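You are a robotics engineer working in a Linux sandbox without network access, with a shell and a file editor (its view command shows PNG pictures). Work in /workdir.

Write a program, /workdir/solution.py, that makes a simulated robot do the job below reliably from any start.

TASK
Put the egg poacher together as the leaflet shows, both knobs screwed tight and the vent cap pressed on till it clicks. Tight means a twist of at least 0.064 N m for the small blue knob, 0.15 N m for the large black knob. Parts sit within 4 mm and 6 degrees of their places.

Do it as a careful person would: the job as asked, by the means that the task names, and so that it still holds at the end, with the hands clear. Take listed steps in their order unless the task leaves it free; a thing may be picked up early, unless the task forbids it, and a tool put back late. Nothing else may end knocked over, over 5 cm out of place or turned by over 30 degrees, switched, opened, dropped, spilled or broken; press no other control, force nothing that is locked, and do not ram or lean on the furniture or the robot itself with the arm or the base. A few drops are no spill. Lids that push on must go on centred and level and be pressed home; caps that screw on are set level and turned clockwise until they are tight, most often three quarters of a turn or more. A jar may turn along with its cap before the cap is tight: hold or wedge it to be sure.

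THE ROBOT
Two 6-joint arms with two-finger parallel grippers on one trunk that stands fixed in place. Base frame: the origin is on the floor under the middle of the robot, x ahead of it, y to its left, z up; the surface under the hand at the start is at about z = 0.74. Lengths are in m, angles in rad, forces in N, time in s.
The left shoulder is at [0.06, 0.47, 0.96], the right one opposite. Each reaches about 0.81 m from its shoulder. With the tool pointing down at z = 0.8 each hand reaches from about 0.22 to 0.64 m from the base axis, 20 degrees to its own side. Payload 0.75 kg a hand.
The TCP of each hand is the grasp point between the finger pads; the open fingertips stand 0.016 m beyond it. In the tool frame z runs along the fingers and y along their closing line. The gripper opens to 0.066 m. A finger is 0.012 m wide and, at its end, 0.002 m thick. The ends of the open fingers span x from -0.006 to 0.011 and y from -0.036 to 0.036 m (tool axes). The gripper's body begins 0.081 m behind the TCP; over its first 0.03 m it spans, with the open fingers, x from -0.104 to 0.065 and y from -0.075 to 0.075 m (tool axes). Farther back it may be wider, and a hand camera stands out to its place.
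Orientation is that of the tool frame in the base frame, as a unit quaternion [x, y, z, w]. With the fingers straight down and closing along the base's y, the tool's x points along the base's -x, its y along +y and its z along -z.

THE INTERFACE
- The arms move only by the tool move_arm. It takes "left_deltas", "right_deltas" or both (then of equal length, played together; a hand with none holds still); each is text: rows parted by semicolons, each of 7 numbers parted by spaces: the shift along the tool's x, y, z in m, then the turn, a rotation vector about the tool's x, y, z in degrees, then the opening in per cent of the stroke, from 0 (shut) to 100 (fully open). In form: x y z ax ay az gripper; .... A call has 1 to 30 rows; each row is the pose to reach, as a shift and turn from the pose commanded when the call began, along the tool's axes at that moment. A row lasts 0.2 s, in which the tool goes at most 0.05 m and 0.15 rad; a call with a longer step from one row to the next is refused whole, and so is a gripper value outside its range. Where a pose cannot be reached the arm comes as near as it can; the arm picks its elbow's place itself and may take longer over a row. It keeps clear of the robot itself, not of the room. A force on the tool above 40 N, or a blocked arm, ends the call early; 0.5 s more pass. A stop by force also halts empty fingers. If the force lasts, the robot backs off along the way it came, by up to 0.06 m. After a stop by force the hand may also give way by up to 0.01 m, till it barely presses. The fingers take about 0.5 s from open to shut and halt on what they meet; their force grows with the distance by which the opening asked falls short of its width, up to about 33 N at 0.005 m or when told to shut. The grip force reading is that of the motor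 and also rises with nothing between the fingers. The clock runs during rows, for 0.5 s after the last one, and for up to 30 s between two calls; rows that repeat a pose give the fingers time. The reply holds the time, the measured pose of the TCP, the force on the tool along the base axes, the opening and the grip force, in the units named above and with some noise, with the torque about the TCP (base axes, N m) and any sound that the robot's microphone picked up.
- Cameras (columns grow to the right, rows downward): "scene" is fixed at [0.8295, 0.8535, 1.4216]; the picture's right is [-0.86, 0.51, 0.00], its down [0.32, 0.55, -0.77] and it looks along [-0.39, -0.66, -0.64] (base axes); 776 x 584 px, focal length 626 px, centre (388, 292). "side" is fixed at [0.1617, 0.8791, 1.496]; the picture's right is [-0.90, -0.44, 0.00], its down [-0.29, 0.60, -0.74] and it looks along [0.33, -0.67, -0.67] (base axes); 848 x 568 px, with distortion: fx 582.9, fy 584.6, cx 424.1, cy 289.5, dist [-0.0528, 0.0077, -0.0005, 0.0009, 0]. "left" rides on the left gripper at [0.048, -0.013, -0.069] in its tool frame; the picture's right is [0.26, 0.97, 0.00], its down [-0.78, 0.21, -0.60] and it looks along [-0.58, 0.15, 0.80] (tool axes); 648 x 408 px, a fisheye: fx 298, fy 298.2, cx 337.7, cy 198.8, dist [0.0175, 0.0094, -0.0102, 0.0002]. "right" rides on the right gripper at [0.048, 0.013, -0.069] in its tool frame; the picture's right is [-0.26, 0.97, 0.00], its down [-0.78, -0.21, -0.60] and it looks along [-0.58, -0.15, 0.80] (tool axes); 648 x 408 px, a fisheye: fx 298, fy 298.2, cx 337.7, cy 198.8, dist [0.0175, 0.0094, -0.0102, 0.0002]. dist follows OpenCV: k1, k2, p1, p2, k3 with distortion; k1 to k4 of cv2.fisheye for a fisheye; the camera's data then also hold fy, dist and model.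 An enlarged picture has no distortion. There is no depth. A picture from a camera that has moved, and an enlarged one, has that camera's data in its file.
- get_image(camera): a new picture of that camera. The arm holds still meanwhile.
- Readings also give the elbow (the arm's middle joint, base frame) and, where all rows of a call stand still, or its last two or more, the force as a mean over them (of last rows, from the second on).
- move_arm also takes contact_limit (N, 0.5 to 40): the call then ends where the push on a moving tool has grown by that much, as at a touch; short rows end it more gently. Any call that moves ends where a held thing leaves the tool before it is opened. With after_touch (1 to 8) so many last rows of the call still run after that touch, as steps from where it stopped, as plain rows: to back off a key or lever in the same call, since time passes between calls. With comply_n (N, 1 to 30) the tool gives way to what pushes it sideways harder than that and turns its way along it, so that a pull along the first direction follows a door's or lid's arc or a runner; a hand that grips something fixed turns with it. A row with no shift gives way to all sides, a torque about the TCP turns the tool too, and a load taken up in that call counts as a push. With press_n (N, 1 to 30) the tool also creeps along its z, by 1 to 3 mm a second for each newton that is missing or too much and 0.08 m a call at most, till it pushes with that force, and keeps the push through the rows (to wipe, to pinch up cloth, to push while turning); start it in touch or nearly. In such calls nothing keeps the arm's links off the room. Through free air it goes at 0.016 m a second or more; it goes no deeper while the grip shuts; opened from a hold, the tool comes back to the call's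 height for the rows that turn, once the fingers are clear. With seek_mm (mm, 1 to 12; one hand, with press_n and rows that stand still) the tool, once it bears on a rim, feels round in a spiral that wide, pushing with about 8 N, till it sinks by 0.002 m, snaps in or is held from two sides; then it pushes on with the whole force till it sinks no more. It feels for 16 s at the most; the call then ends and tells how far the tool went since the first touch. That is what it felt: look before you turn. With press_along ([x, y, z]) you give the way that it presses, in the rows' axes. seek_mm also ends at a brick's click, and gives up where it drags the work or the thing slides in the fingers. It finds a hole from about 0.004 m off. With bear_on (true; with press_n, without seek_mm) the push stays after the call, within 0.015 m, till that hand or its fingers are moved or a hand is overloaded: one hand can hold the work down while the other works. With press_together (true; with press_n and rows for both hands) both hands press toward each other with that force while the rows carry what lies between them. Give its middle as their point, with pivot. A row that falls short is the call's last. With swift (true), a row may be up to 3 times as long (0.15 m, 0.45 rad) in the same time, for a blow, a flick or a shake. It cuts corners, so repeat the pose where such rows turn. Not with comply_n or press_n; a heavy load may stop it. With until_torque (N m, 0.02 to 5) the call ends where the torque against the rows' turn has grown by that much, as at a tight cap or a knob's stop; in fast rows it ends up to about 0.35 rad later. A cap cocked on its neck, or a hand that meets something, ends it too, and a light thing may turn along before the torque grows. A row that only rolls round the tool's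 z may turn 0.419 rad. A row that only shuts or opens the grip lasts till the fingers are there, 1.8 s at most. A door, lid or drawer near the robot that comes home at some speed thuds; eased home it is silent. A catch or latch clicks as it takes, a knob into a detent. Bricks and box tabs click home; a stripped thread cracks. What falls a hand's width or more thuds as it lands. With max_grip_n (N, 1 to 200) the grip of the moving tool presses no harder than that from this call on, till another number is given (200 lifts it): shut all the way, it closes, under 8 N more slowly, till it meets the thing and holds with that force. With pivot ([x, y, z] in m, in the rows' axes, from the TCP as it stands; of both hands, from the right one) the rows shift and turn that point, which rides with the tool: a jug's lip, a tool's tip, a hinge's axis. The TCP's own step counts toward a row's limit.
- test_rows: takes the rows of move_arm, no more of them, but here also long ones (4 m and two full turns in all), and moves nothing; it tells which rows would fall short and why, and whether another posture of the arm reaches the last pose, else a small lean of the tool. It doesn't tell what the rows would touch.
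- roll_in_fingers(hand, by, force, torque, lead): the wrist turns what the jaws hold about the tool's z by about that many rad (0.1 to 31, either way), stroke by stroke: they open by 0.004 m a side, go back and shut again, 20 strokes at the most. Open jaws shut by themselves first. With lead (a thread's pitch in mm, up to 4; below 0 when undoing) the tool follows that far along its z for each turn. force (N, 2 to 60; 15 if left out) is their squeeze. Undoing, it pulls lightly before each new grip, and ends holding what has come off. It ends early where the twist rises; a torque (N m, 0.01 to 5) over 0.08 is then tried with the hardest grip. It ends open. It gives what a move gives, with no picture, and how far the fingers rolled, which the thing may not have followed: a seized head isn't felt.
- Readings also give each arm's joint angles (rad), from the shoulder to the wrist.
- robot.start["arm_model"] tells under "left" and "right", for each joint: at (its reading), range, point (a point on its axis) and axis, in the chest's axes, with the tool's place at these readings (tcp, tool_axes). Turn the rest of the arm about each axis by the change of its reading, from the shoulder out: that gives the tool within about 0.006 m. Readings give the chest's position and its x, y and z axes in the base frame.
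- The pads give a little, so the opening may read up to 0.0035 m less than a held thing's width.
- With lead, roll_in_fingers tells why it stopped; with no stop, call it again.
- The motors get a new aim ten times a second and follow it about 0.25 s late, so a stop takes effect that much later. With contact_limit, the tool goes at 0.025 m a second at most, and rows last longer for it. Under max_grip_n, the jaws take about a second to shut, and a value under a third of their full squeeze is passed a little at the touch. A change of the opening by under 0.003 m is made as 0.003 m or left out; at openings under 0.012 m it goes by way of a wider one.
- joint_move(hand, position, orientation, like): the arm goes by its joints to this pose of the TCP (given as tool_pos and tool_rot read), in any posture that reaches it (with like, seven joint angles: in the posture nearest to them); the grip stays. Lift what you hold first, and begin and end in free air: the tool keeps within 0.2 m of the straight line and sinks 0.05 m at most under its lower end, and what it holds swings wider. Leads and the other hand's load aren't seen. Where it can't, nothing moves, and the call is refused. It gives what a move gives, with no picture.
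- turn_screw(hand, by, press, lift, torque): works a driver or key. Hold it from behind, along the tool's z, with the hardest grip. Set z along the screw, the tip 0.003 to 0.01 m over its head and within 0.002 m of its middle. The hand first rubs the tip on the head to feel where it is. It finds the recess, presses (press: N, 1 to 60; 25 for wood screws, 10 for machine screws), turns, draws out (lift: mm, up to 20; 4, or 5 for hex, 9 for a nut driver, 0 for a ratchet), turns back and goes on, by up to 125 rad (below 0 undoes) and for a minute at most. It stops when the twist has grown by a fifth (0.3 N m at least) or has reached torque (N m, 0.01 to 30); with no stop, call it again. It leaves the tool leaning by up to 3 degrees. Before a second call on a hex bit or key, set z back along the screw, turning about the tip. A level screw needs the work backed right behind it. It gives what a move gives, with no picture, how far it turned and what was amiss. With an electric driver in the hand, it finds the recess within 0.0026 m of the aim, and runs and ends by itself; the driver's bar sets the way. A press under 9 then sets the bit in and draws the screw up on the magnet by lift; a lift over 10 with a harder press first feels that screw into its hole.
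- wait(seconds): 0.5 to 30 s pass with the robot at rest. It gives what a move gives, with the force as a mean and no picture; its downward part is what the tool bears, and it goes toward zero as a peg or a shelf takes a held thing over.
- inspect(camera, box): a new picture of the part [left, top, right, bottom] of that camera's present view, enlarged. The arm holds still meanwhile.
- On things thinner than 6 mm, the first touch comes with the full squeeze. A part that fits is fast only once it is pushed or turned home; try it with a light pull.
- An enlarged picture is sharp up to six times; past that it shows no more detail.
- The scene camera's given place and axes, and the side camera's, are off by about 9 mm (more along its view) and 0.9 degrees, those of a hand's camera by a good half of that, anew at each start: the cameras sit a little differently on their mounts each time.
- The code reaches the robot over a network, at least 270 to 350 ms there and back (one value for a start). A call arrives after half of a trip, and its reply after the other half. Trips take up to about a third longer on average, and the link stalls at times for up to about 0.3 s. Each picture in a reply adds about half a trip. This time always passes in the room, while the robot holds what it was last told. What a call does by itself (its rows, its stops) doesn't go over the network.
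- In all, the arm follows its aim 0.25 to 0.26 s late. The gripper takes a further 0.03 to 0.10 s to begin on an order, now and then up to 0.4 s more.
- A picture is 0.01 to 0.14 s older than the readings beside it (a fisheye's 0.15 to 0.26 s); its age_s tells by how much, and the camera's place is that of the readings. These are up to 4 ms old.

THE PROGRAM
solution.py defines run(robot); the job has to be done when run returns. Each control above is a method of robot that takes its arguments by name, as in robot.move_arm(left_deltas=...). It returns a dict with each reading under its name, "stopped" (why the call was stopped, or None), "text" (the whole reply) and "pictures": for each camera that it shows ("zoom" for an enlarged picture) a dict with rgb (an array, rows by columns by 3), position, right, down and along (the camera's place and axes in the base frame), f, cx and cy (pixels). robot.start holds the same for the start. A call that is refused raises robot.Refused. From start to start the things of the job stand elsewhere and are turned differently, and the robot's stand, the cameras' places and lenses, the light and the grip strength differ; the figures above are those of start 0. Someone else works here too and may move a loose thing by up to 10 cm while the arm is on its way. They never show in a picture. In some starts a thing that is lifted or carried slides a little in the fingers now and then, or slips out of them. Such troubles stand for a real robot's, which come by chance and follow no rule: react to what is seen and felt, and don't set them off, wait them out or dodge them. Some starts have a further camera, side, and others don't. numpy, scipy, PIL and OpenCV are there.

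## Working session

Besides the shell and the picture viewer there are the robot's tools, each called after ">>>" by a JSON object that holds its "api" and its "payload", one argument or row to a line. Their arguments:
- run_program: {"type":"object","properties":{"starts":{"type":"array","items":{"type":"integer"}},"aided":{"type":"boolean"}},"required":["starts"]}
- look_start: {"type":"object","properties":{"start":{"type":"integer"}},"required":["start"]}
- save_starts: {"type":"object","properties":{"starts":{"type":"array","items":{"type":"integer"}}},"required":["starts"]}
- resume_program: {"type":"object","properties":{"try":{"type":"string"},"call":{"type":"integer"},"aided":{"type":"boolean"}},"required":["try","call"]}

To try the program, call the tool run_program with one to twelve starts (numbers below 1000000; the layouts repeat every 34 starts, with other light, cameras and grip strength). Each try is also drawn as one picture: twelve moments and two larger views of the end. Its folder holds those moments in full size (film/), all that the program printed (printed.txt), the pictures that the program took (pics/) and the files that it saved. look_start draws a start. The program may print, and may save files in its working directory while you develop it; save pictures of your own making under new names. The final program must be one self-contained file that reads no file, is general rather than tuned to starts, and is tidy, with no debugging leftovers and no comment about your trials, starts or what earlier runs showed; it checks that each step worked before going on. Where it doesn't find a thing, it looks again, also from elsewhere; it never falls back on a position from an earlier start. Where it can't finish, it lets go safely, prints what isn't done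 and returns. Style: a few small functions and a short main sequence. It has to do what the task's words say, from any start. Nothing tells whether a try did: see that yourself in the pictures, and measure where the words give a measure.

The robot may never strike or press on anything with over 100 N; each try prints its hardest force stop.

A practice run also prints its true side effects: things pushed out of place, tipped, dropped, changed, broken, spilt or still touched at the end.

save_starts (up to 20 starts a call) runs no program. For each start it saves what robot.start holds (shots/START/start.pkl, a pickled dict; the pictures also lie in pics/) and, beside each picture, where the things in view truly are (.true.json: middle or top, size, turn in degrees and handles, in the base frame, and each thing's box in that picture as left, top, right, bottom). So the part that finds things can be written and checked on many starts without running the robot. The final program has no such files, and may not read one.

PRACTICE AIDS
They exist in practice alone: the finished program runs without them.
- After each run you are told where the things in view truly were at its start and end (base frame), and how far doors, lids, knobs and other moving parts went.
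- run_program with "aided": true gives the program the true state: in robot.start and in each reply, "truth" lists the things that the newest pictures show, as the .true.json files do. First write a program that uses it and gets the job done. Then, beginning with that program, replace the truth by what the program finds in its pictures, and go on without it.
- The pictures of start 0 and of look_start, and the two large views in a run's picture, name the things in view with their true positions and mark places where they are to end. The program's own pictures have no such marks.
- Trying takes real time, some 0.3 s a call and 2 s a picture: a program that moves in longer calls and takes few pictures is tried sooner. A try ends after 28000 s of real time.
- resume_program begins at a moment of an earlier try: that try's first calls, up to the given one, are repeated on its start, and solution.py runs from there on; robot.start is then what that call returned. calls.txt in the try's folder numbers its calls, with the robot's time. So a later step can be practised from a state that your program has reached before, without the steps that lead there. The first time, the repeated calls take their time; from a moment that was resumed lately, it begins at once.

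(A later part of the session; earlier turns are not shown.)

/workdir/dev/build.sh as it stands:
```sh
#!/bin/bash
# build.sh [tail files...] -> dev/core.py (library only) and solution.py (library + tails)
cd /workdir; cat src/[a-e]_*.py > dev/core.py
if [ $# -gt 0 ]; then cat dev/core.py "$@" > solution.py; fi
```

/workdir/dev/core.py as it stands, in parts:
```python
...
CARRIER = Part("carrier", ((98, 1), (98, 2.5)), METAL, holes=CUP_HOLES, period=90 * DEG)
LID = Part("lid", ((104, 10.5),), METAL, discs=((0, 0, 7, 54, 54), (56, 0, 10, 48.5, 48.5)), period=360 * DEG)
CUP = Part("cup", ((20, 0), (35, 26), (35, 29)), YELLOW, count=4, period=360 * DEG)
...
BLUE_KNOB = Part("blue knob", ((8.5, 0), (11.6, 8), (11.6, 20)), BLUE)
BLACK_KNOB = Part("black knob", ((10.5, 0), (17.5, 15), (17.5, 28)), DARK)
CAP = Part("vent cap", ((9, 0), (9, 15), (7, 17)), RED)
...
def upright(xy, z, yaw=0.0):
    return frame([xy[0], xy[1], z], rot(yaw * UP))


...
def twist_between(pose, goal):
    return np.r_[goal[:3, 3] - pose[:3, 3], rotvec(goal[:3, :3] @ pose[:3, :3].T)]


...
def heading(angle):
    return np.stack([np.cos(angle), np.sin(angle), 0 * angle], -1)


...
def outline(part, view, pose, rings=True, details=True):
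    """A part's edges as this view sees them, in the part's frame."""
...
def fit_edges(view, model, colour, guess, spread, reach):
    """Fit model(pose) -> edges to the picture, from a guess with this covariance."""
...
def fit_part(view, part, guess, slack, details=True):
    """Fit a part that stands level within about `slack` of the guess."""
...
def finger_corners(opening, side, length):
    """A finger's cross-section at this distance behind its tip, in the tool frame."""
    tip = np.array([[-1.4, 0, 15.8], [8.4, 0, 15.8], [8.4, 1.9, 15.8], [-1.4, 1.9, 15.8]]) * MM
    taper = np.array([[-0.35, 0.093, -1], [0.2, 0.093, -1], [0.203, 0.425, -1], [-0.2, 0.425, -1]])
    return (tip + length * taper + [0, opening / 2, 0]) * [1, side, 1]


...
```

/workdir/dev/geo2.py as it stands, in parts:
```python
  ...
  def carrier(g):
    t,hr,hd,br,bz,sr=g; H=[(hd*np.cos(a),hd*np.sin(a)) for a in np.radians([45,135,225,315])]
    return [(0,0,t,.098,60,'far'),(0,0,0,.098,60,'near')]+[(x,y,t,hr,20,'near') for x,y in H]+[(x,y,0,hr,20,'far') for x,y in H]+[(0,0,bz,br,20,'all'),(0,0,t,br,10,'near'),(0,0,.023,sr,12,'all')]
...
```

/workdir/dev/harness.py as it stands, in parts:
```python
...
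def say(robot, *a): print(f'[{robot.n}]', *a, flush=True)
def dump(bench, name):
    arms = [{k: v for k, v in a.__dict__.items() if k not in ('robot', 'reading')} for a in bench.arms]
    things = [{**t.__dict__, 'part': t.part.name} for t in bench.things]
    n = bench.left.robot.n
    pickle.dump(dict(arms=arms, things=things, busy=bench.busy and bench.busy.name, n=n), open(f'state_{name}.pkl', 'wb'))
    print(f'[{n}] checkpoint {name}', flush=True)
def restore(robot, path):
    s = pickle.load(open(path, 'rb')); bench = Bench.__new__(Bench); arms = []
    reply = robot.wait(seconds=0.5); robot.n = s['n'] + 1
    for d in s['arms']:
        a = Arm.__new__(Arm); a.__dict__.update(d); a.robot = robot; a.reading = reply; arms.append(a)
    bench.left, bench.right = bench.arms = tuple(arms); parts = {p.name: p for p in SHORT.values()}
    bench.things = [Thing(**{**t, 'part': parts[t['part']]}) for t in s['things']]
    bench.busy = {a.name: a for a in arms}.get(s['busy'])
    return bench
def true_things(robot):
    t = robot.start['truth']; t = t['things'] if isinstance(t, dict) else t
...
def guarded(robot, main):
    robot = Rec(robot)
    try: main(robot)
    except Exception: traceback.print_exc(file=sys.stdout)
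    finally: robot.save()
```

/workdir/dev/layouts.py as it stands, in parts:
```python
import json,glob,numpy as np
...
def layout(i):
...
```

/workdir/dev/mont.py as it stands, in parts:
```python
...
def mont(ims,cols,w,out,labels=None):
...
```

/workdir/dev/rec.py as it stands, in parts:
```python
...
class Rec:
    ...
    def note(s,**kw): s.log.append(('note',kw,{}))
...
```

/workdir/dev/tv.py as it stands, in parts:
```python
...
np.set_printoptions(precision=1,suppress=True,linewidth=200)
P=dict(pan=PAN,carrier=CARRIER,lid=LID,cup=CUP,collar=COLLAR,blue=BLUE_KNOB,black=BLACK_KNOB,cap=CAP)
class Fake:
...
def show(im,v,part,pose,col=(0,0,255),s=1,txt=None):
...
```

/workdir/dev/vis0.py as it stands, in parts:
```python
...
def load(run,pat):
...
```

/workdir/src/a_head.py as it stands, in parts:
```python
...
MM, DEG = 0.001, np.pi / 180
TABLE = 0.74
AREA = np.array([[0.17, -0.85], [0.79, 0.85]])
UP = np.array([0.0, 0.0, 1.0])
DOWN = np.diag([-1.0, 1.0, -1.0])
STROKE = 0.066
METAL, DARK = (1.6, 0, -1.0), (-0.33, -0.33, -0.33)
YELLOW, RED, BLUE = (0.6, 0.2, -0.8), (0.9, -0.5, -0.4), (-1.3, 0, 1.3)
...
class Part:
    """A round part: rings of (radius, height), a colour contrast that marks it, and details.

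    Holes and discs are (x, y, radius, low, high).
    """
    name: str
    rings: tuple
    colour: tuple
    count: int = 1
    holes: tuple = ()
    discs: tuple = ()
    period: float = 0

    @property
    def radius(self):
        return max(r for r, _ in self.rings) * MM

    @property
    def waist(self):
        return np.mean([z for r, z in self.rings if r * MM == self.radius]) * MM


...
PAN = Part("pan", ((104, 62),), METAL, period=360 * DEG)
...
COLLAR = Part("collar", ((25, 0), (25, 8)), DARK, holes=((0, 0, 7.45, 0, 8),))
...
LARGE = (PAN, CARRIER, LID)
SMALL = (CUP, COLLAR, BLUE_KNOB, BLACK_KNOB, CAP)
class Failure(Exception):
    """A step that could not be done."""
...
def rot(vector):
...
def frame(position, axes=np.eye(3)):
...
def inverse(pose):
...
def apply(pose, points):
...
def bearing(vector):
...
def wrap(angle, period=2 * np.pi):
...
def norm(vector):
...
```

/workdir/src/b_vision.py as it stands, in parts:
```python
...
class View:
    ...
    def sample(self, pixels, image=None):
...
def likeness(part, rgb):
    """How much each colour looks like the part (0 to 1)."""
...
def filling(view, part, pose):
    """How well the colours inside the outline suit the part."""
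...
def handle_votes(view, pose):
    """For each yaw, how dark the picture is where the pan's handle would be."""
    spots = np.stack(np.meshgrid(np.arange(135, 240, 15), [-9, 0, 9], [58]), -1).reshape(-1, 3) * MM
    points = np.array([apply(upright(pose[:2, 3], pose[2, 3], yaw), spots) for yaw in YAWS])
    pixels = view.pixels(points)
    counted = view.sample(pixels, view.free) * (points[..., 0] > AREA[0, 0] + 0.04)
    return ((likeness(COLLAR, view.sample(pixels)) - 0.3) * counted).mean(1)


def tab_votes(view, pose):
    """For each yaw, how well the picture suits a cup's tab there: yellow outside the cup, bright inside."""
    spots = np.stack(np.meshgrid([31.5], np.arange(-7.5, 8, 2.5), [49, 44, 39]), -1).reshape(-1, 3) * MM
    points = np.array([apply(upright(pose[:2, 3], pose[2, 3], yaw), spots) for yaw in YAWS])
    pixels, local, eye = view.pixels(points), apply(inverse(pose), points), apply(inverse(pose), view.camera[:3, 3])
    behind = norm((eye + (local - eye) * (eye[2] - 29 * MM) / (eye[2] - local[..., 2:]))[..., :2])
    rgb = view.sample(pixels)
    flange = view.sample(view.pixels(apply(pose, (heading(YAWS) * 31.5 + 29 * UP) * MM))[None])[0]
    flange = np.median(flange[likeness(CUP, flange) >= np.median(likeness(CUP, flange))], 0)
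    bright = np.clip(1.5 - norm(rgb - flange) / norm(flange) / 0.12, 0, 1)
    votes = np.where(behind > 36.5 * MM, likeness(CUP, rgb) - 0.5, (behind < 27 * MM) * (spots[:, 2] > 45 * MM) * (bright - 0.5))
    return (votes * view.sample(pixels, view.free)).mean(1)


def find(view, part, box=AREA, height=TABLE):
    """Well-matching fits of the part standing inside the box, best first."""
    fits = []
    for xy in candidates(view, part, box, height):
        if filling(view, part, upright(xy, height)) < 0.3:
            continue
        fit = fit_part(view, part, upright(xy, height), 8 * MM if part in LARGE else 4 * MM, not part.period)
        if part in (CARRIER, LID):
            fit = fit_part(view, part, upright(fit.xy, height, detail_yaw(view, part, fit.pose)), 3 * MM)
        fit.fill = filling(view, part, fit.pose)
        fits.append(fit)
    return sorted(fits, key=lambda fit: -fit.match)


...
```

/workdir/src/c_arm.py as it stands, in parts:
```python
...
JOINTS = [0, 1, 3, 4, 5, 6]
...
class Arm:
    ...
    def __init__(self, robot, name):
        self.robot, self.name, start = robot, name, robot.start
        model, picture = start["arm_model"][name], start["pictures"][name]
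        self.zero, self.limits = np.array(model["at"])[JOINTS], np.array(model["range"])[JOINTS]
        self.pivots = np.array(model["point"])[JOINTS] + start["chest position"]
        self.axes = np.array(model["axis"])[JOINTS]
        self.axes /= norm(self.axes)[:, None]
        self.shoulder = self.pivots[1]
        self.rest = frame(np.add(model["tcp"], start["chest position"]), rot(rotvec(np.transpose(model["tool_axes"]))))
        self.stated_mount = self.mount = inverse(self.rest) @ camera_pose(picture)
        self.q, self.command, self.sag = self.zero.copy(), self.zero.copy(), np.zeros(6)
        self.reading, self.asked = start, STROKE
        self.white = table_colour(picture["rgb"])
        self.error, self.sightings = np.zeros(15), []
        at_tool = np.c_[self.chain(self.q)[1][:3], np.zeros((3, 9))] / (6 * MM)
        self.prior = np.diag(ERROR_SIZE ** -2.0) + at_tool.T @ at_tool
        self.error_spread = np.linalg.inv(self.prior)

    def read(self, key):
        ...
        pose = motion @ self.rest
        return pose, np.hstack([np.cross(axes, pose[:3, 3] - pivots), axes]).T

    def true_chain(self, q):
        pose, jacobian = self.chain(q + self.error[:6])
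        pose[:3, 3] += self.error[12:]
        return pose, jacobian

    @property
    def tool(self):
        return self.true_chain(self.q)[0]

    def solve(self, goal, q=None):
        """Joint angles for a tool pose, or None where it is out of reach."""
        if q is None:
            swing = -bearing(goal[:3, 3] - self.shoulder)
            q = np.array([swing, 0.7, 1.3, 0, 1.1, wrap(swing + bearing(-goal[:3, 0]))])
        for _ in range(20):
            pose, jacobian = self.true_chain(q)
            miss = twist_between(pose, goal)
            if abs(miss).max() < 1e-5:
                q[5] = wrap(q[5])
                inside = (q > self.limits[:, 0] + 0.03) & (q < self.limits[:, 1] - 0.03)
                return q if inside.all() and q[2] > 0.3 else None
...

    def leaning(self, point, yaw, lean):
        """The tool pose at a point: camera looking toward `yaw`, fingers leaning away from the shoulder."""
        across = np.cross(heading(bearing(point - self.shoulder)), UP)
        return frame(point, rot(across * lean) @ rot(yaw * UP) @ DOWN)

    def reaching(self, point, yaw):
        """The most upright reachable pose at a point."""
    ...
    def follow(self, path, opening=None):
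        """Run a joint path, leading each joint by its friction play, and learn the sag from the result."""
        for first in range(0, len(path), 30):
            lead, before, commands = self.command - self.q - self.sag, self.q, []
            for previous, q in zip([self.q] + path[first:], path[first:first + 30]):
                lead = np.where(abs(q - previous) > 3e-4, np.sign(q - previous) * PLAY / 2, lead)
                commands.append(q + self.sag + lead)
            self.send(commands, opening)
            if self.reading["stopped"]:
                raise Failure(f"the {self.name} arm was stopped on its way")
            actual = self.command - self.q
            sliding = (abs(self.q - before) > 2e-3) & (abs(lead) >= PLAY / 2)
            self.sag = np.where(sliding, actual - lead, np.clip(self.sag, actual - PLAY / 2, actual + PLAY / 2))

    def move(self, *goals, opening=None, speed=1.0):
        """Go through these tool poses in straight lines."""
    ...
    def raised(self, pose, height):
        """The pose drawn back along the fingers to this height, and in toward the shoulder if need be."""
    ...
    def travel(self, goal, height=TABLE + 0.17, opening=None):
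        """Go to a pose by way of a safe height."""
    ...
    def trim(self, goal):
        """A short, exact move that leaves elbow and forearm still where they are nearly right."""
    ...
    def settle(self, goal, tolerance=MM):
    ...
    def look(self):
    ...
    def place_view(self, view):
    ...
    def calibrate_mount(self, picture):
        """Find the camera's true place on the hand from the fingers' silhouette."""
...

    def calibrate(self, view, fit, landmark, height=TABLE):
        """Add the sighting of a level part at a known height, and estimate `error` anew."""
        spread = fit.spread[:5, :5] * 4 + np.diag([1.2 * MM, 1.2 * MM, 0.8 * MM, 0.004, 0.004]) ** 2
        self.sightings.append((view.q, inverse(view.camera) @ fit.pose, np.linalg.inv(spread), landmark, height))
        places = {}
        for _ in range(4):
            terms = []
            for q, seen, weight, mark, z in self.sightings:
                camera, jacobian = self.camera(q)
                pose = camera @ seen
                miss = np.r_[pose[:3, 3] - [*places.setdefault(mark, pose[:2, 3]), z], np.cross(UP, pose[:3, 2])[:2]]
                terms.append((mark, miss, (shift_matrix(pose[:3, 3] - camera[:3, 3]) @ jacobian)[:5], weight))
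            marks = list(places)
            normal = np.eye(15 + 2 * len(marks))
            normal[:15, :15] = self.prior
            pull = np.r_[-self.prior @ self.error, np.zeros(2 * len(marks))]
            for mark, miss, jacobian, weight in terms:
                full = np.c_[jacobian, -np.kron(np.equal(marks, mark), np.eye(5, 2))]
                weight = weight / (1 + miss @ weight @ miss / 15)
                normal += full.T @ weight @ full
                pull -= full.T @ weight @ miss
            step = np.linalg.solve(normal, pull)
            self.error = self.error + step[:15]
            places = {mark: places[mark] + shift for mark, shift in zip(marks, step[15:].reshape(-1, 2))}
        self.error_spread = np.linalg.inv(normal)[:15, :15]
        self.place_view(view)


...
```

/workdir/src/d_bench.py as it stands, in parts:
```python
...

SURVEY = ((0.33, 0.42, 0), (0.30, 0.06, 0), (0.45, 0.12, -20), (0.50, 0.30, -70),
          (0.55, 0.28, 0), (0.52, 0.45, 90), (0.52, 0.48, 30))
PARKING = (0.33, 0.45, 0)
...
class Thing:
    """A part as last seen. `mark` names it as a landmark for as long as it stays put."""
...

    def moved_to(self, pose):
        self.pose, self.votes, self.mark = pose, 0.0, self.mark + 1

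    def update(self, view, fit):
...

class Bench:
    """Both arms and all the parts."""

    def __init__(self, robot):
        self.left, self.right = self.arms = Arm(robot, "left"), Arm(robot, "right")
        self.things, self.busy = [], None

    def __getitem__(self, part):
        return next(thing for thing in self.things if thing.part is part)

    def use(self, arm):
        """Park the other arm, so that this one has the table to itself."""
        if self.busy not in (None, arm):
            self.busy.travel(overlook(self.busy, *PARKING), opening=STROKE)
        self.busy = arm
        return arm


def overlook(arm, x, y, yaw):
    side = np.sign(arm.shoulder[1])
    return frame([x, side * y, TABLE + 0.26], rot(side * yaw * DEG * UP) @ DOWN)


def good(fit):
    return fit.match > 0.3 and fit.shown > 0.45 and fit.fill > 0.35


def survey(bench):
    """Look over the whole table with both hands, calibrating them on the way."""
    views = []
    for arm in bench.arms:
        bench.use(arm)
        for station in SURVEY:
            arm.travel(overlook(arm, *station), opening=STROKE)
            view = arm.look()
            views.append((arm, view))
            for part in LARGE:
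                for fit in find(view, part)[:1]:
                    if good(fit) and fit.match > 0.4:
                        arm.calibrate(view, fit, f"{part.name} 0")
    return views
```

View /tmp/a.png

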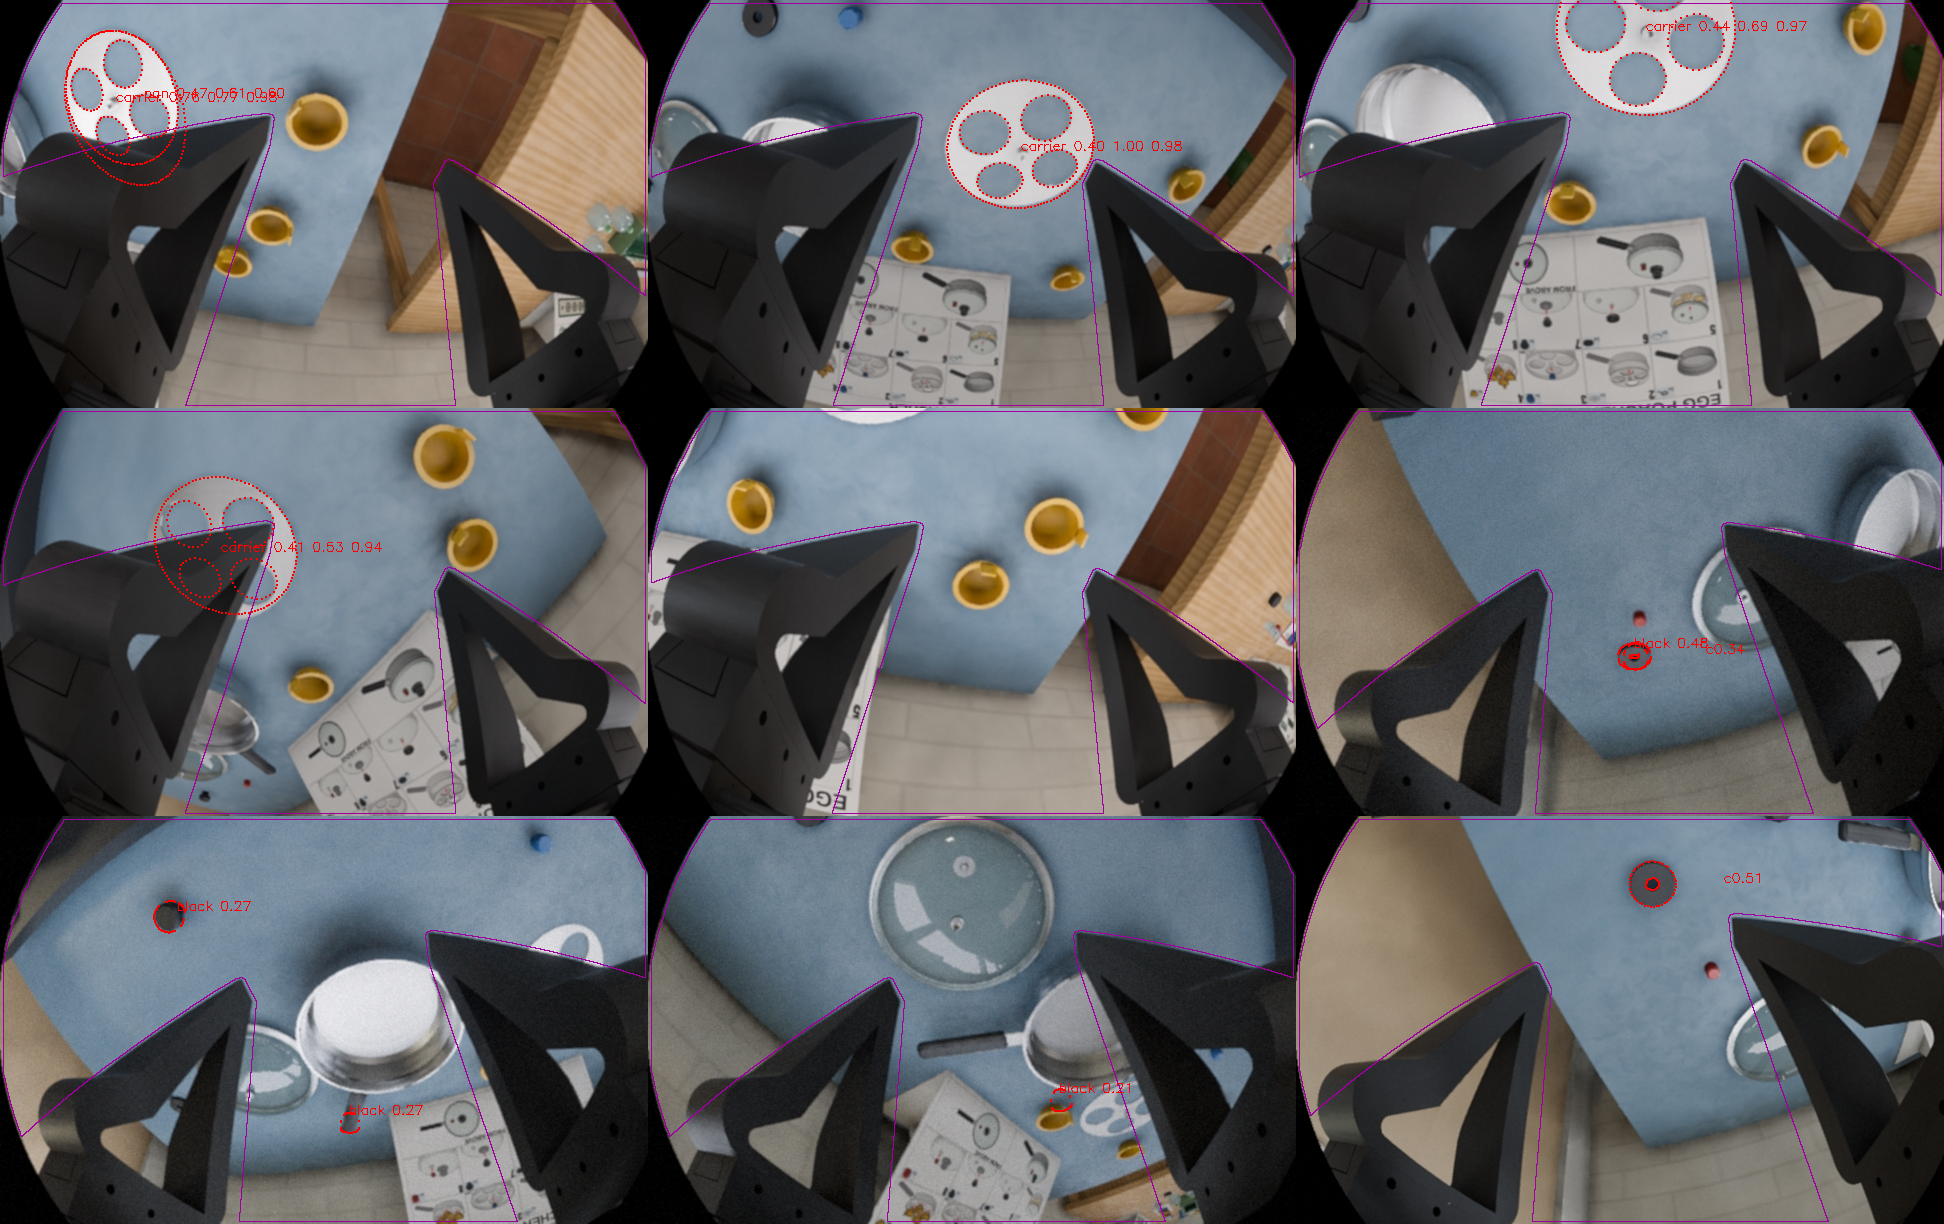

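```bash
cd /workdir; python3 - <<'E'
c=open('src/c_arm.py').read()
old=c[c.index('    def calibrate(self, view'):c.index('            terms = []')]
new='''    def note(self, view, fit, landmark, height):
        """Keep the sighting of a level part at a known height."""
        spread = fit.spread[:5, :5] * 4 + np.diag([1.2 * MM, 1.2 * MM, 0.8 * MM, 0.004, 0.004]) ** 2
        self.sightings.append((view.q, inverse(view.camera) @ fit.pose, np.linalg.inv(spread), landmark, height))

    def calibrate(self):
        """Estimate `error` anew from all the sightings."""
        places = {}
        for _ in range(6):
'''
c=c.replace(old,new).replace('''        self.error_spread = np.linalg.inv(normal)[:15, :15]
        self.place_view(view)
''','''        self.error_spread = np.linalg.inv(normal)[:15, :15]
''')
c=c.replace('''                raise Failure(f"the {self.name} arm was stopped on its way")''','''                raise Failure(f"the {self.name} arm was stopped: {self.reading['stopped']}")''')
open('src/c_arm.py','w').write(c)

b=open('src/b_vision.py').read()
b=b.replace('''        fit.fill = filling(view, part, fit.pose)
        fits.append(fit)
    return sorted(fits, key=lambda fit: -fit.match)
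''','''        fresh = all(norm(fit.xy - other.xy) > part.radius for other in fits)
        if fresh and fit.match > 0.25 and fit.shown > 0.45 and filling(view, part, fit.pose) > 0.35:
            fits.append(fit)
    return sorted(fits, key=lambda fit: -fit.match)


def find_large(view):
    """The pan, carrier and lid as far as this view shows them clearly."""
    found = {}
    fits = [(part, fit) for part in LARGE for fit in find(view, part)[:1] if fit.match > 0.4]
    for part, fit in sorted(fits, key=lambda pair: -pair[1].match):
        if all(norm(fit.xy - other.xy) > 0.16 for other in found.values()):
            found[part] = fit
    return found


def bare_table(view, points):
    """Which of these points show the table's own colour."""
    pixels = view.pixels(points)
    red, green, blue = np.moveaxis(np.log(view.sample(pixels) + 0.03), -1, 0)
    plain = (abs(red - blue + 0.04) < 0.15) & (abs(green - (red + blue) / 2) < 0.04) & (green > -0.7)
    return plain & (view.sample(pixels, view.free) > 0)
''').replace('norm(rgb - flange) / norm(flange) / 0.12','norm(rgb - flange) / (0.12 * norm(flange) + 0.01)')
b=b.replace('''    return ((likeness(COLLAR, view.sample(pixels)) - 0.3) * counted).mean(1)''','''    rgb = view.sample(pixels)
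    dark = np.clip((0.75 - rgb.mean(-1)) / 0.2, 0, 1) * (rgb[..., 0] > rgb[..., 2])
    return ((dark - 0.3) * counted).mean(1)''')
open('src/b_vision.py','w').write(b)

d=open('src/d_bench.py').read()
d=d[:d.index('def overlook(')]+'''def overlook(arm, x, y, yaw):
    side = np.sign(arm.shoulder[1])
    return frame([x, side * y, TABLE + 0.26], rot(side * yaw * DEG * UP) @ rot([0, 10 * DEG, 0]) @ DOWN)


def sweep(bench, arm):
    """Pictures of this arm's half of the table."""
    views = []
    for station in SURVEY:
        bench.use(arm).travel(overlook(arm, *station), opening=STROKE)
        views.append(arm.look())
    return views


def calibrate_on(arm, views):
    for _ in range(2):
        arm.sightings = []
        for view in views:
            for part, fit in find_large(view).items():
                arm.note(view, fit, f"{part.name} 0", TABLE)
        arm.calibrate()
        for view in views:
            arm.place_view(view)


def identify(views, parts, known=()):
    """Things for these parts, at the places that most views agree on and that nothing else claims."""
    claims, things = [], []
    for part in set(parts):
        seen = [(view, fit) for view in views for fit in find(view, part)]
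        for _, first in seen:
            near = [(view, fit) for view, fit in seen if norm(fit.xy - first.xy) < 0.025]
            claims.append((sum(fit.quality for _, fit in near), part, near))
    for _, part, near in sorted(claims, key=lambda claim: -claim[0]):
        thing = Thing(part, np.eye(4))
        for view, fit in sorted(near, key=lambda pair: pair[1].quality):
            thing.update(view, fit)
        wanted = sum(other.part is part for other in things) < parts.count(part)
        if wanted and all(gap(thing.footprint, other.footprint) > -0.02 for other in (*known, *things)):
            things.append(thing)
    return things


def map_table(views, things):
    """Places on the table and how far each lies from its edge or from anything unknown."""
    grid = np.stack(np.broadcast_arrays(*np.ix_(*(np.arange(*span, 0.01) for span in AREA.T)), TABLE), -1)
    table = sum(bare_table(view, grid) for view in views) > 0
    for x, y, radius, _ in np.vstack([thing.footprint for thing in things]):
        table |= norm(grid[..., :2] - [x, y]) < radius + 0.02
    table = cv2.morphologyEx(np.pad(table.astype(np.uint8), 3), cv2.MORPH_CLOSE, np.ones((3, 3)))
    room = cv2.distanceTransform(table, cv2.DIST_L2, 5)[3:-3, 3:-3] * 0.01
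    return grid[..., :2].reshape(-1, 2), room.ravel()


def survey(bench):
    """Calibrate both arms and find every part."""
    views, parts = [], [part for part in LARGE + SMALL for _ in range(part.count)]
    for arm in bench.arms:
        own = sweep(bench, arm)
        calibrate_on(arm, own)
        views += own
    bench.things = identify(views, parts)
    bench.places, bench.room = map_table(views, bench.things)
'''
d=d.replace('''    def moved_to(self''','''    @property
    def footprint(self):
        """Upright cylinders (x, y, radius, top) that enclose it."""
        top = self.level + self.part.height * MM
        handle = [[*apply(self.pose, np.array([r * MM, 0, 0]))[:2], 0.016, top] for r in range(115, 240, 15)]
        return np.array([[*self.xy, self.part.radius, top]] + handle * (self.part is PAN))

    def moved_to(self''').replace('''class Bench:''','''def gap(cylinders, others):
    """The least free distance between two sets of footprints."""
    return (norm(cylinders[:, None, :2] - others[:, :2]) - cylinders[:, 2:3] - others[:, 2]).min()


class Bench:''')
d=d.replace('''SURVEY = ((0.33, 0.42, 0), (0.30, 0.06, 0), (0.45, 0.12, -20), (0.50, 0.30, -70),
          (0.55, 0.28, 0), (0.52, 0.45, 90), (0.52, 0.48, 30))''','''SURVEY = ((0.33, 0.36, 0), (0.28, 0.10, 0), (0.44, 0.15, -20), (0.50, 0.30, -70),
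          (0.54, 0.30, 20), (0.45, 0.35, 90), (0.52, 0.50, 20))''')
open('src/d_bench.py','w').write(d)
b=open('src/b_vision.py').read()
b=b.replace('''    @property
    def yaw(self):
        return bearing(self.pose[:, 0])
''','''    @property
    def yaw(self):
        return bearing(self.pose[:, 0])

    @property
    def quality(self):
        return self.match ** 2 * self.shown
''')
open('src/b_vision.py','w').write(b)
a=open('src/a_head.py').read()
a=a.replace('''    colour: tuple
    count''','''    colour: tuple
    height: float
    count''')
for n,h in (('PAN',62),('CARRIER',22.5),('LID',62),('CUP',49),('COLLAR',8),('BLUE_KNOB',21),('BLACK_KNOB',29),('CAP',17)):
    import re
    a=re.sub(r'(\n%s = Part\(.*?(?:METAL|YELLOW|DARK|BLUE|RED))'%n,r'\1, %s'%h,a,1)
a=a.replace('[0.79, 0.85]','[0.83, 0.85]')
open('src/a_head.py','w').write(a)
E
grep "= Part" src/a_head.py; bash dev/build.sh; export OMP_NUM_THREADS=1; cat > /tmp/t11.py <<'E'
import sys; sys.path.insert(0,'/workdir/dev')
from tv import *
ims=[]; N={v:k for k,v in P.items()}
for s in map(int,sys.argv[3:]):
    t=time.time(); V=list(views(f'runs/{sys.argv[2]}_start{s}',only=range(30)))
    for a in {x[1] for x in V}:
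        a.error*=0; a.error_spread=np.linalg.inv(a.prior); own=[v for n,b,v in V if b is a]
        for v in own: a.place_view(v)
        calibrate_on(a,own)
    vs=[v for n,a,v in V]; things=identify(vs,[p for p in LARGE+SMALL for _ in range(p.count)]); o=''
    for th in sorted(things,key=lambda t:N[t.part]):
        tr=min([x for x in layout(s) if x[0]==N[th.part]],key=lambda x:norm(x[1]-th.xy)); o+=' %s %d'%(N[th.part],1000*norm(tr[1]-th.xy))+('/%d'%np.degrees(wrap(th.yaw-tr[2],th.part.period)) if th.part.period else '')
    print(s,len(things),o,'%.0fs'%(time.time()-t))
    pl,room=map_table(vs,things); ims.append(cv2.resize(cv2.applyColorMap(np.uint8(np.clip(room.reshape(66,-1)*1500,0,255)),cv2.COLORMAP_JET)[::-1,::-1],None,fx=3,fy=3,interpolation=0))
mont(ims,3,510,sys.argv[1])
E
python3 /tmp/t11.py /tmp/a.png 009 0 1 3 5 10 14 & python3 /tmp/t11.py /tmp/b.png 009 17 21 23 27 30 33; wait
```

```text
PAN = Part("pan", ((104, 62),), METAL, 62, period=360 * DEG)
CARRIER = Part("carrier", ((98, 1), (98, 2.5)), METAL, 22.5, holes=CUP_HOLES, period=90 * DEG)
LID = Part("lid", ((104, 10.5),), METAL, 62, discs=((0, 0, 7, 54, 54), (56, 0, 10, 48.5, 48.5)), period=360 * DEG)
CUP = Part("cup", ((20, 0), (35, 26), (35, 29)), YELLOW, 49, count=4, period=360 * DEG)
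COLLAR = Part("collar", ((25, 0), (25, 8)), DARK, 8, holes=((0, 0, 7.45, 0, 8),))
BLUE_KNOB = Part("blue knob", ((8.5, 0), (11.6, 8), (11.6, 20)), BLUE, 21)
BLACK_KNOB = Part("black knob", ((10.5, 0), (17.5, 15), (17.5, 28)), DARK, 29)
CAP = Part("vent cap", ((9, 0), (9, 15), (7, 17)), RED, 17)
0 11  black 2 blue 4 cap 9 carrier 5/0 collar 2 cup 4/-1 cup 5/3 cup 5/0 cup 4/1 lid 4/0 pan 4/-4 13s
1 11  black 4 blue 3 cap 15 carrier 3/0 collar 6 cup 2/-1 cup 3/0 cup 4/3 cup 2/2 lid 4/0 pan 4/-10 13s
3 11  black 3 blue 4 cap 14 carrier 4/0 collar 9 cup 4/0 cup 7/-2 cup 6/0 cup 5/0 lid 3/0 pan 3/-5 13s
5 11  black 4 blue 3 cap 4 carrier 5/0 collar 2 cup 6/0 cup 4/26 cup 4/-4 cup 2/-2 lid 3/0 pan 3/-2 13s
10 11  black 6 blue 5 cap 6 carrier 4/0 collar 5 cup 5/0 cup 3/0 cup 4/0 cup 3/-27 lid 3/2 pan 4/-3 13s
14 11  black 1 blue 2 cap 0 carrier 1/0 collar 0 cup 2/0 cup 1/4 cup 1/0 cup 2/-2 lid 0/0 pan 0/-5 13s
17 11  black 1 blue 0 cap 11 carrier 1/0 collar 2 cup 1/-7 cup 2/0 cup 0/0 cup 1/2 lid 3/0 pan 0/2 13s
21 11  black 11 blue 6 cap 1 carrier 8/0 collar 3 cup 6/-3 cup 5/-3 cup 8/-3 cup 8/84 lid 3/0 pan 6/-124 13s
23 11  black 4 blue 3 cap 3 carrier 3/0 collar 3 cup 2/0 cup 5/1 cup 6/-4 cup 3/0 lid 2/-1 pan 2/-5 14s
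27 11  black 7 blue 7 cap 16 carrier 5/0 collar 3 cup 6/1 cup 6/0 cup 5/-2 cup 5/0 lid 4/0 pan 7/0 14s
30 11  black 16 blue 13 cap 6 carrier 3/0 collar 12 cup 4/0 cup 4/2 cup 4/1 cup 3/0 lid 13/0 pan 12/-5 13s
33 11  black 457 blue 5 cap 3 carrier 5/0 collar 4 cup 2/0 cup 3/3 cup 5/2 cup 4/0 lid 3/0 pan 1/-4 13s<stdin>:154: DeprecationWarning: 'count' is passed as positional argument
```

View /tmp/b.png

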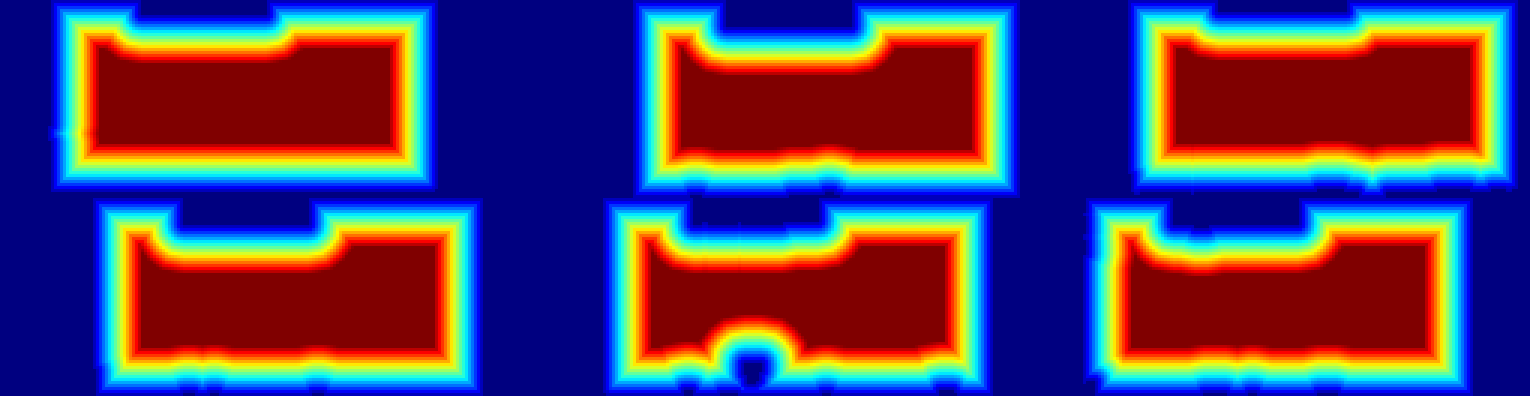

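```bash
cd /workdir; cat > src/e_handling.py <<'E'


# ---------------------------------------------------------------- handling

GRIPS = {  # part: height of the grip, width between the pads (mm), pads' offset from the roll axis
    CARRIER: (9, 16, 3), LID: (52.5, 14, 3), CUP: (42, 4, 3), COLLAR: (6, 50, 3),
    BLUE_KNOB: (14, 24, 0), BLACK_KNOB: (20, 36, 0), CAP: (10, 18, 2)}
PAD = 10.8 * MM
BODY = np.array([[x, y, -81] for x in (-30, 30) for y in (-75, -40, 40, 75)]
                + [[x, y, z] for x, z in ((-104, -81), (-65, -81), (65, -62), (40, -62)) for y in (-30, 0, 30)]) * MM


def backed(pose, distance):
    return pose @ frame(-distance * UP)


def lifted(pose, height):
    return frame(pose[:3, 3] + height * UP, pose[:3, :3])


def gape(part):
    return min(STROKE, (GRIPS[part][1] + 20) * MM)


def grips(part, lean, by_rim):
    """Tool poses in the part's frame whose fingers lean by this angle."""
    height, _, offset = GRIPS[part]
    finger = rot([0, -lean, 0]) @ DOWN
    if by_rim:
        sites = [upright(heading(turn) * 30 * MM, 24 * MM, turn) @ frame(0, rot([0, 25 * DEG, 0]))
                 for turn in np.arange(60, 301, 15) * DEG]
    elif part is CUP:
        sites = [upright((31.5 * MM, 0), height * MM)]
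    else:
        sites = [upright((0, 0), (height + 4 * abs(np.sin(lean))) * MM, turn) for turn in np.arange(0, 180, 15) * DEG]
    return [site @ frame(0, rot(side * np.pi / 2 * UP) @ finger) @ frame([-offset * MM, 0, -PAD])
            for site in sites for side in (-1, 1)]


def clearance(bench, tool, opening, spared=()):
    """How far the hand stays from the furniture and from the other things."""
    fingers = [finger_corners(opening, side, length) for side in (-1, 1) for length in np.arange(0, 0.08, 0.015)]
    points = apply(tool, np.vstack(fingers + [BODY]))
    x, y, radius, top = np.vstack([thing.footprint for thing in bench.things if thing not in spared]).T
    beside = norm(points[:, None, :2] - np.c_[x, y]) - radius
    body = points[-len(BODY):]
    leaflet = 0.72 + 0.3 * (body[:, 2] - TABLE) - body[:, 0] + np.maximum(0, abs(body[:, 1] - 0.2) - 0.33)
    platform = np.maximum(points[:, 0] - 0.195, points[:, 2] - TABLE - 0.05)
    return min(np.maximum(beside, points[:, 2:] - top).min(), body[:, 2].min() - TABLE, leaflet.min(), platform.min())


def best_grip(bench, arm, thing, most_lean, target=None, by_rim=False):
    """The most upright clear grip that the arm reaches, at the target too; None if there is none."""
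    for lean in np.arange(0, most_lean + 1, 4) * DEG:
        options = []
        for grip in grips(thing.part, lean, by_rim) + grips(thing.part, -lean, by_rim) * (0 < lean < 21 * DEG):
            tool = thing.pose @ grip
            free = clearance(bench, tool, gape(thing.part), [thing])
            if free < 6 * MM:
                continue
            poses = [tool, backed(tool, 0.03), lifted(tool, 0.01)] + ([] if target is None else [target @ grip])
            joints = arm.solve_all(poses)
            if joints is not None:
                options.append((min(free, 0.02) / 0.01 - abs(joints[:, 5]).max() - abs(joints[0, 3]), len(options), grip))
        if options:
            return max(options)[2]
    return None


def sight(arm, thing, view, slack):
    """Update a thing from a view in which it stands within `slack` of where it was; False if it doesn't show."""
    part = thing.part
    if slack < 0.01:
        fits = [fit_part(view, part, upright(thing.xy, thing.level, thing.yaw), slack)]
        fits = [fit for fit in fits if fit.match > 0.3 and fit.shown > 0.3]
    else:
        fits = find(view, part, thing.xy + np.array([[-slack], [slack]]), thing.level)
    if not fits:
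        return False
    fit = min(fits, key=lambda fit: norm(fit.xy - thing.xy))
    if norm(fit.xy - thing.xy) > 0.02:
        thing.moved_to(thing.pose)
    if part in LARGE and fit.match > 0.4:
        arm.note(view, fit, f"{part.name} {thing.mark}", thing.level)
        seen = inverse(view.camera) @ fit.pose
        arm.calibrate()
        arm.place_view(view)
        fit.pose = view.camera @ seen
    thing.update(view, fit)
    return True


def pick(bench, arm, thing, choose):
    """Steer the fingers round a thing and lift it a little; returns its pose in the hand."""
    bench.use(arm)
    part = thing.part
    arm.travel(arm.raised(thing.pose @ choose(), TABLE + (0.17 if part in LARGE else 0.13)), opening=STROKE)
    if not sight(arm, thing, arm.look(), 0.12):
        raise Failure(f"the {part.name} is not where it was")
    grip = choose()
    arm.move(backed(thing.pose @ grip, 0.04))
    if not sight(arm, thing, arm.look(), 5 * MM):
        raise Failure(f"the {part.name} is not where it was")
    arm.move(backed(thing.pose @ grip, 0.018), opening=gape(part))
    sight(arm, thing, arm.look(), 2 * MM)
    arm.trim(backed(thing.pose @ grip, 0.008))
    arm.settle(thing.pose @ grip)
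    held = inverse(arm.tool) @ thing.pose
    width = arm.grip(0)
    return held, width


def in_hand(arm, part, held, view):
    """The pose of a held part in the tool's frame, measured anew."""
    guess = arm.tool @ held
    spread = np.diag([2 * MM, 2 * MM, 2 * MM, 0.04, 0.04, 0.04]) ** 2
    fit = fit_edges(view, lambda pose: outline(part, view, pose), part.colour, guess, spread, 18)
    return inverse(arm.tool) @ fit.pose, fit


def hook(arm, centre, pull):
    """The tool pose with open fingers against the inside of the pan's wall, on the side of the pull."""
    tip = np.r_[centre + 80 * MM * pull, TABLE + 0.036]
    pose = arm.reaching(tip + 0.016 * UP, bearing(-pull))
    return None if pose is None else frame(tip - 0.016 * pose[:3, 2], pose[:3, :3])
E
python3 - <<'E'
c=open('/workdir/src/c_arm.py').read()
c=c.replace('''    def leaning(self''','''    def solve_all(self, goals):
        joints = []
        for goal in goals:
            joints.append(self.solve(goal))
            if joints[-1] is None:
                return None
        return np.array(joints)

    def leaning(self''')
open('/workdir/src/c_arm.py','w').write(c)
h=open('/workdir/dev/harness.py').read()
h=h.replace('''def restore(robot, path):
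    s = pickle.load(open(path, 'rb')); bench''','''def restore(robot, name):
    import glob
    S = [(pickle.load(open(f, 'rb')), f) for f in sorted(glob.glob(f'/workdir/runs/*/state_{name}.pkl'), reverse=True)]
    s, f = min(S, key=lambda s: round(sum(abs(a['q'] - np.array(robot.start[a['name'] + '_joint angles'])[JOINTS]).sum() for a in s[0]['arms']), 3))
    print('restored', f, s['n']); bench''').replace("n=n), open","n=n, places=getattr(bench, 'places', None), room=getattr(bench, 'room', None)), open").replace("    return bench\n","    bench.places, bench.room = s.get('places'), s.get('room')\n    return bench\n")
h+='''def tr(robot, reply=None):
    """short truth from a fresh look"""
    t = (reply or robot.get_image(camera='scene')).get('truth'); t = t['things'] if isinstance(t, dict) else t
    return t
def brief(things, *names):
    return ' | '.join(f"{t['name'].split()[-1]} {np.array(t['centre']) * 1000} y{t['yaw']} t{t['tilt']}" for t in things if any(n in t['name'] for n in names))
def force(arm): return np.array(arm.reading.get(arm.name + '_mean force', arm.read('force')))
'''
open('/workdir/dev/harness.py','w').write(h)
E
cat > dev/x2.py <<'E'
WORK = np.array([0.32, 0.04])
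def report(arm, goal, tag):
    m = twist_between(arm.tool, goal); say(arm.robot, tag, 'miss mm', m[:3] * 1000, 'deg', np.degrees(m[3:]), 'F', force(arm))
def main(robot):
    bench = Bench(robot)
    for a in bench.arms: a.calibrate_mount(robot.start['pictures'][a.name])
    survey(bench); dump(bench, 'survey')
    pan = bench[PAN]; say(robot, 'pan', pan.xy * 1000, np.degrees(pan.yaw))
    for k in range(3):
        way = WORK - pan.xy
        if norm(way) < 0.006: break
        pull = way / norm(way)
        arm = bench.use(min(bench.arms, key=lambda a: max(norm(p + .08 * pull - a.shoulder[:2]) for p in (pan.xy, WORK))))
        arm.travel(arm.raised(hook(arm, pan.xy, pull), TABLE + 0.19), opening=STROKE)
        say(robot, arm.name, 'sight', sight(arm, pan, arm.look(), 0.12), pan.xy * 1000)
        way = WORK - pan.xy; pull = way / norm(way)
        g = hook(arm, pan.xy - 0.012 * pull, pull)
        arm.move(lifted(g, 0.04), g, opening=0.03); report(arm, g, 'in')
        g = hook(arm, WORK, pull)
        arm.move(g, speed=0.3); report(arm, g, 'dragged'); arm.look()
        g = hook(arm, WORK - 0.012 * pull, pull)
        arm.move(g, arm.raised(g, TABLE + 0.19), opening=0.03); arm.grip(STROKE)
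        pan.moved_to(upright(WORK, TABLE, pan.yaw))
        say(robot, 'sight', sight(arm, pan, arm.look(), 0.06), pan.xy * 1000, brief(tr(robot), 'pan'))
    dump(bench, 'dragged')
    arm = bench.use(bench.left); carrier = bench[CARRIER]
    for yaw in (0, -60, 60):
        arm.travel(arm.raised(arm.reaching(np.r_[pan.xy, TABLE + .1], yaw * DEG - .6), TABLE + 0.21), opening=STROKE)
        say(robot, 'sight', sight(arm, pan, arm.look(), 0.03), pan.xy * 1000, np.degrees(pan.yaw))
    held, width = pick(bench, arm, carrier, lambda: best_grip(bench, arm, carrier, 20))
    say(robot, 'width', width, 'held', held[:3, 3] * 1000, 'grip', arm.read('grip_force'), 'F', force(arm))
    arm.move(lifted(arm.tool, 0.03)); say(robot, 'lifted', arm.read('opening'), force(arm))
    h2, fit = in_hand(arm, CARRIER, held, arm.look()); say(robot, 'in hand', twist_between(held, h2) * [1000, 1000, 1000, 57, 57, 57], fit.match, fit.shown)
    yaw = carrier.yaw + wrap(pan.yaw - carrier.yaw, np.pi / 2)
    goal = upright(pan.xy, TABLE + 0.0495, yaw) @ inverse(h2)
    arm.travel(lifted(goal, 0.03), TABLE + 0.105); report(arm, lifted(goal, .03), 'over')
    v = arm.look(); h3, fit = in_hand(arm, CARRIER, h2, v); say(robot, 'in hand', twist_between(h2, h3) * [1000, 1000, 1000, 57, 57, 57], fit.match, fit.shown)
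    goal = upright(pan.xy, TABLE + 0.0495, yaw) @ inverse(h3)
    for h in (0.02, 0.014, 0.008, 0.002, -0.003):
        arm.trim(lifted(goal, h)); report(arm, goal, f'h {h}')
        if h in (0.014, -0.003): arm.look()
    arm.grip(gape(CARRIER)); arm.move(lifted(arm.tool, 0.09), opening=STROKE); arm.look()
    say(robot, brief(tr(robot), 'pan', 'carrier'))
    carrier.moved_to(upright(pan.xy, TABLE + .0495, yaw)); carrier.level = TABLE + .0495
    dump(bench, 'carrier')
def run(robot): guarded(robot, main)
E
bash dev/build.sh dev/harness.py dev/x2.py; python3 -c "import solution"
```

```text
(no output)
```

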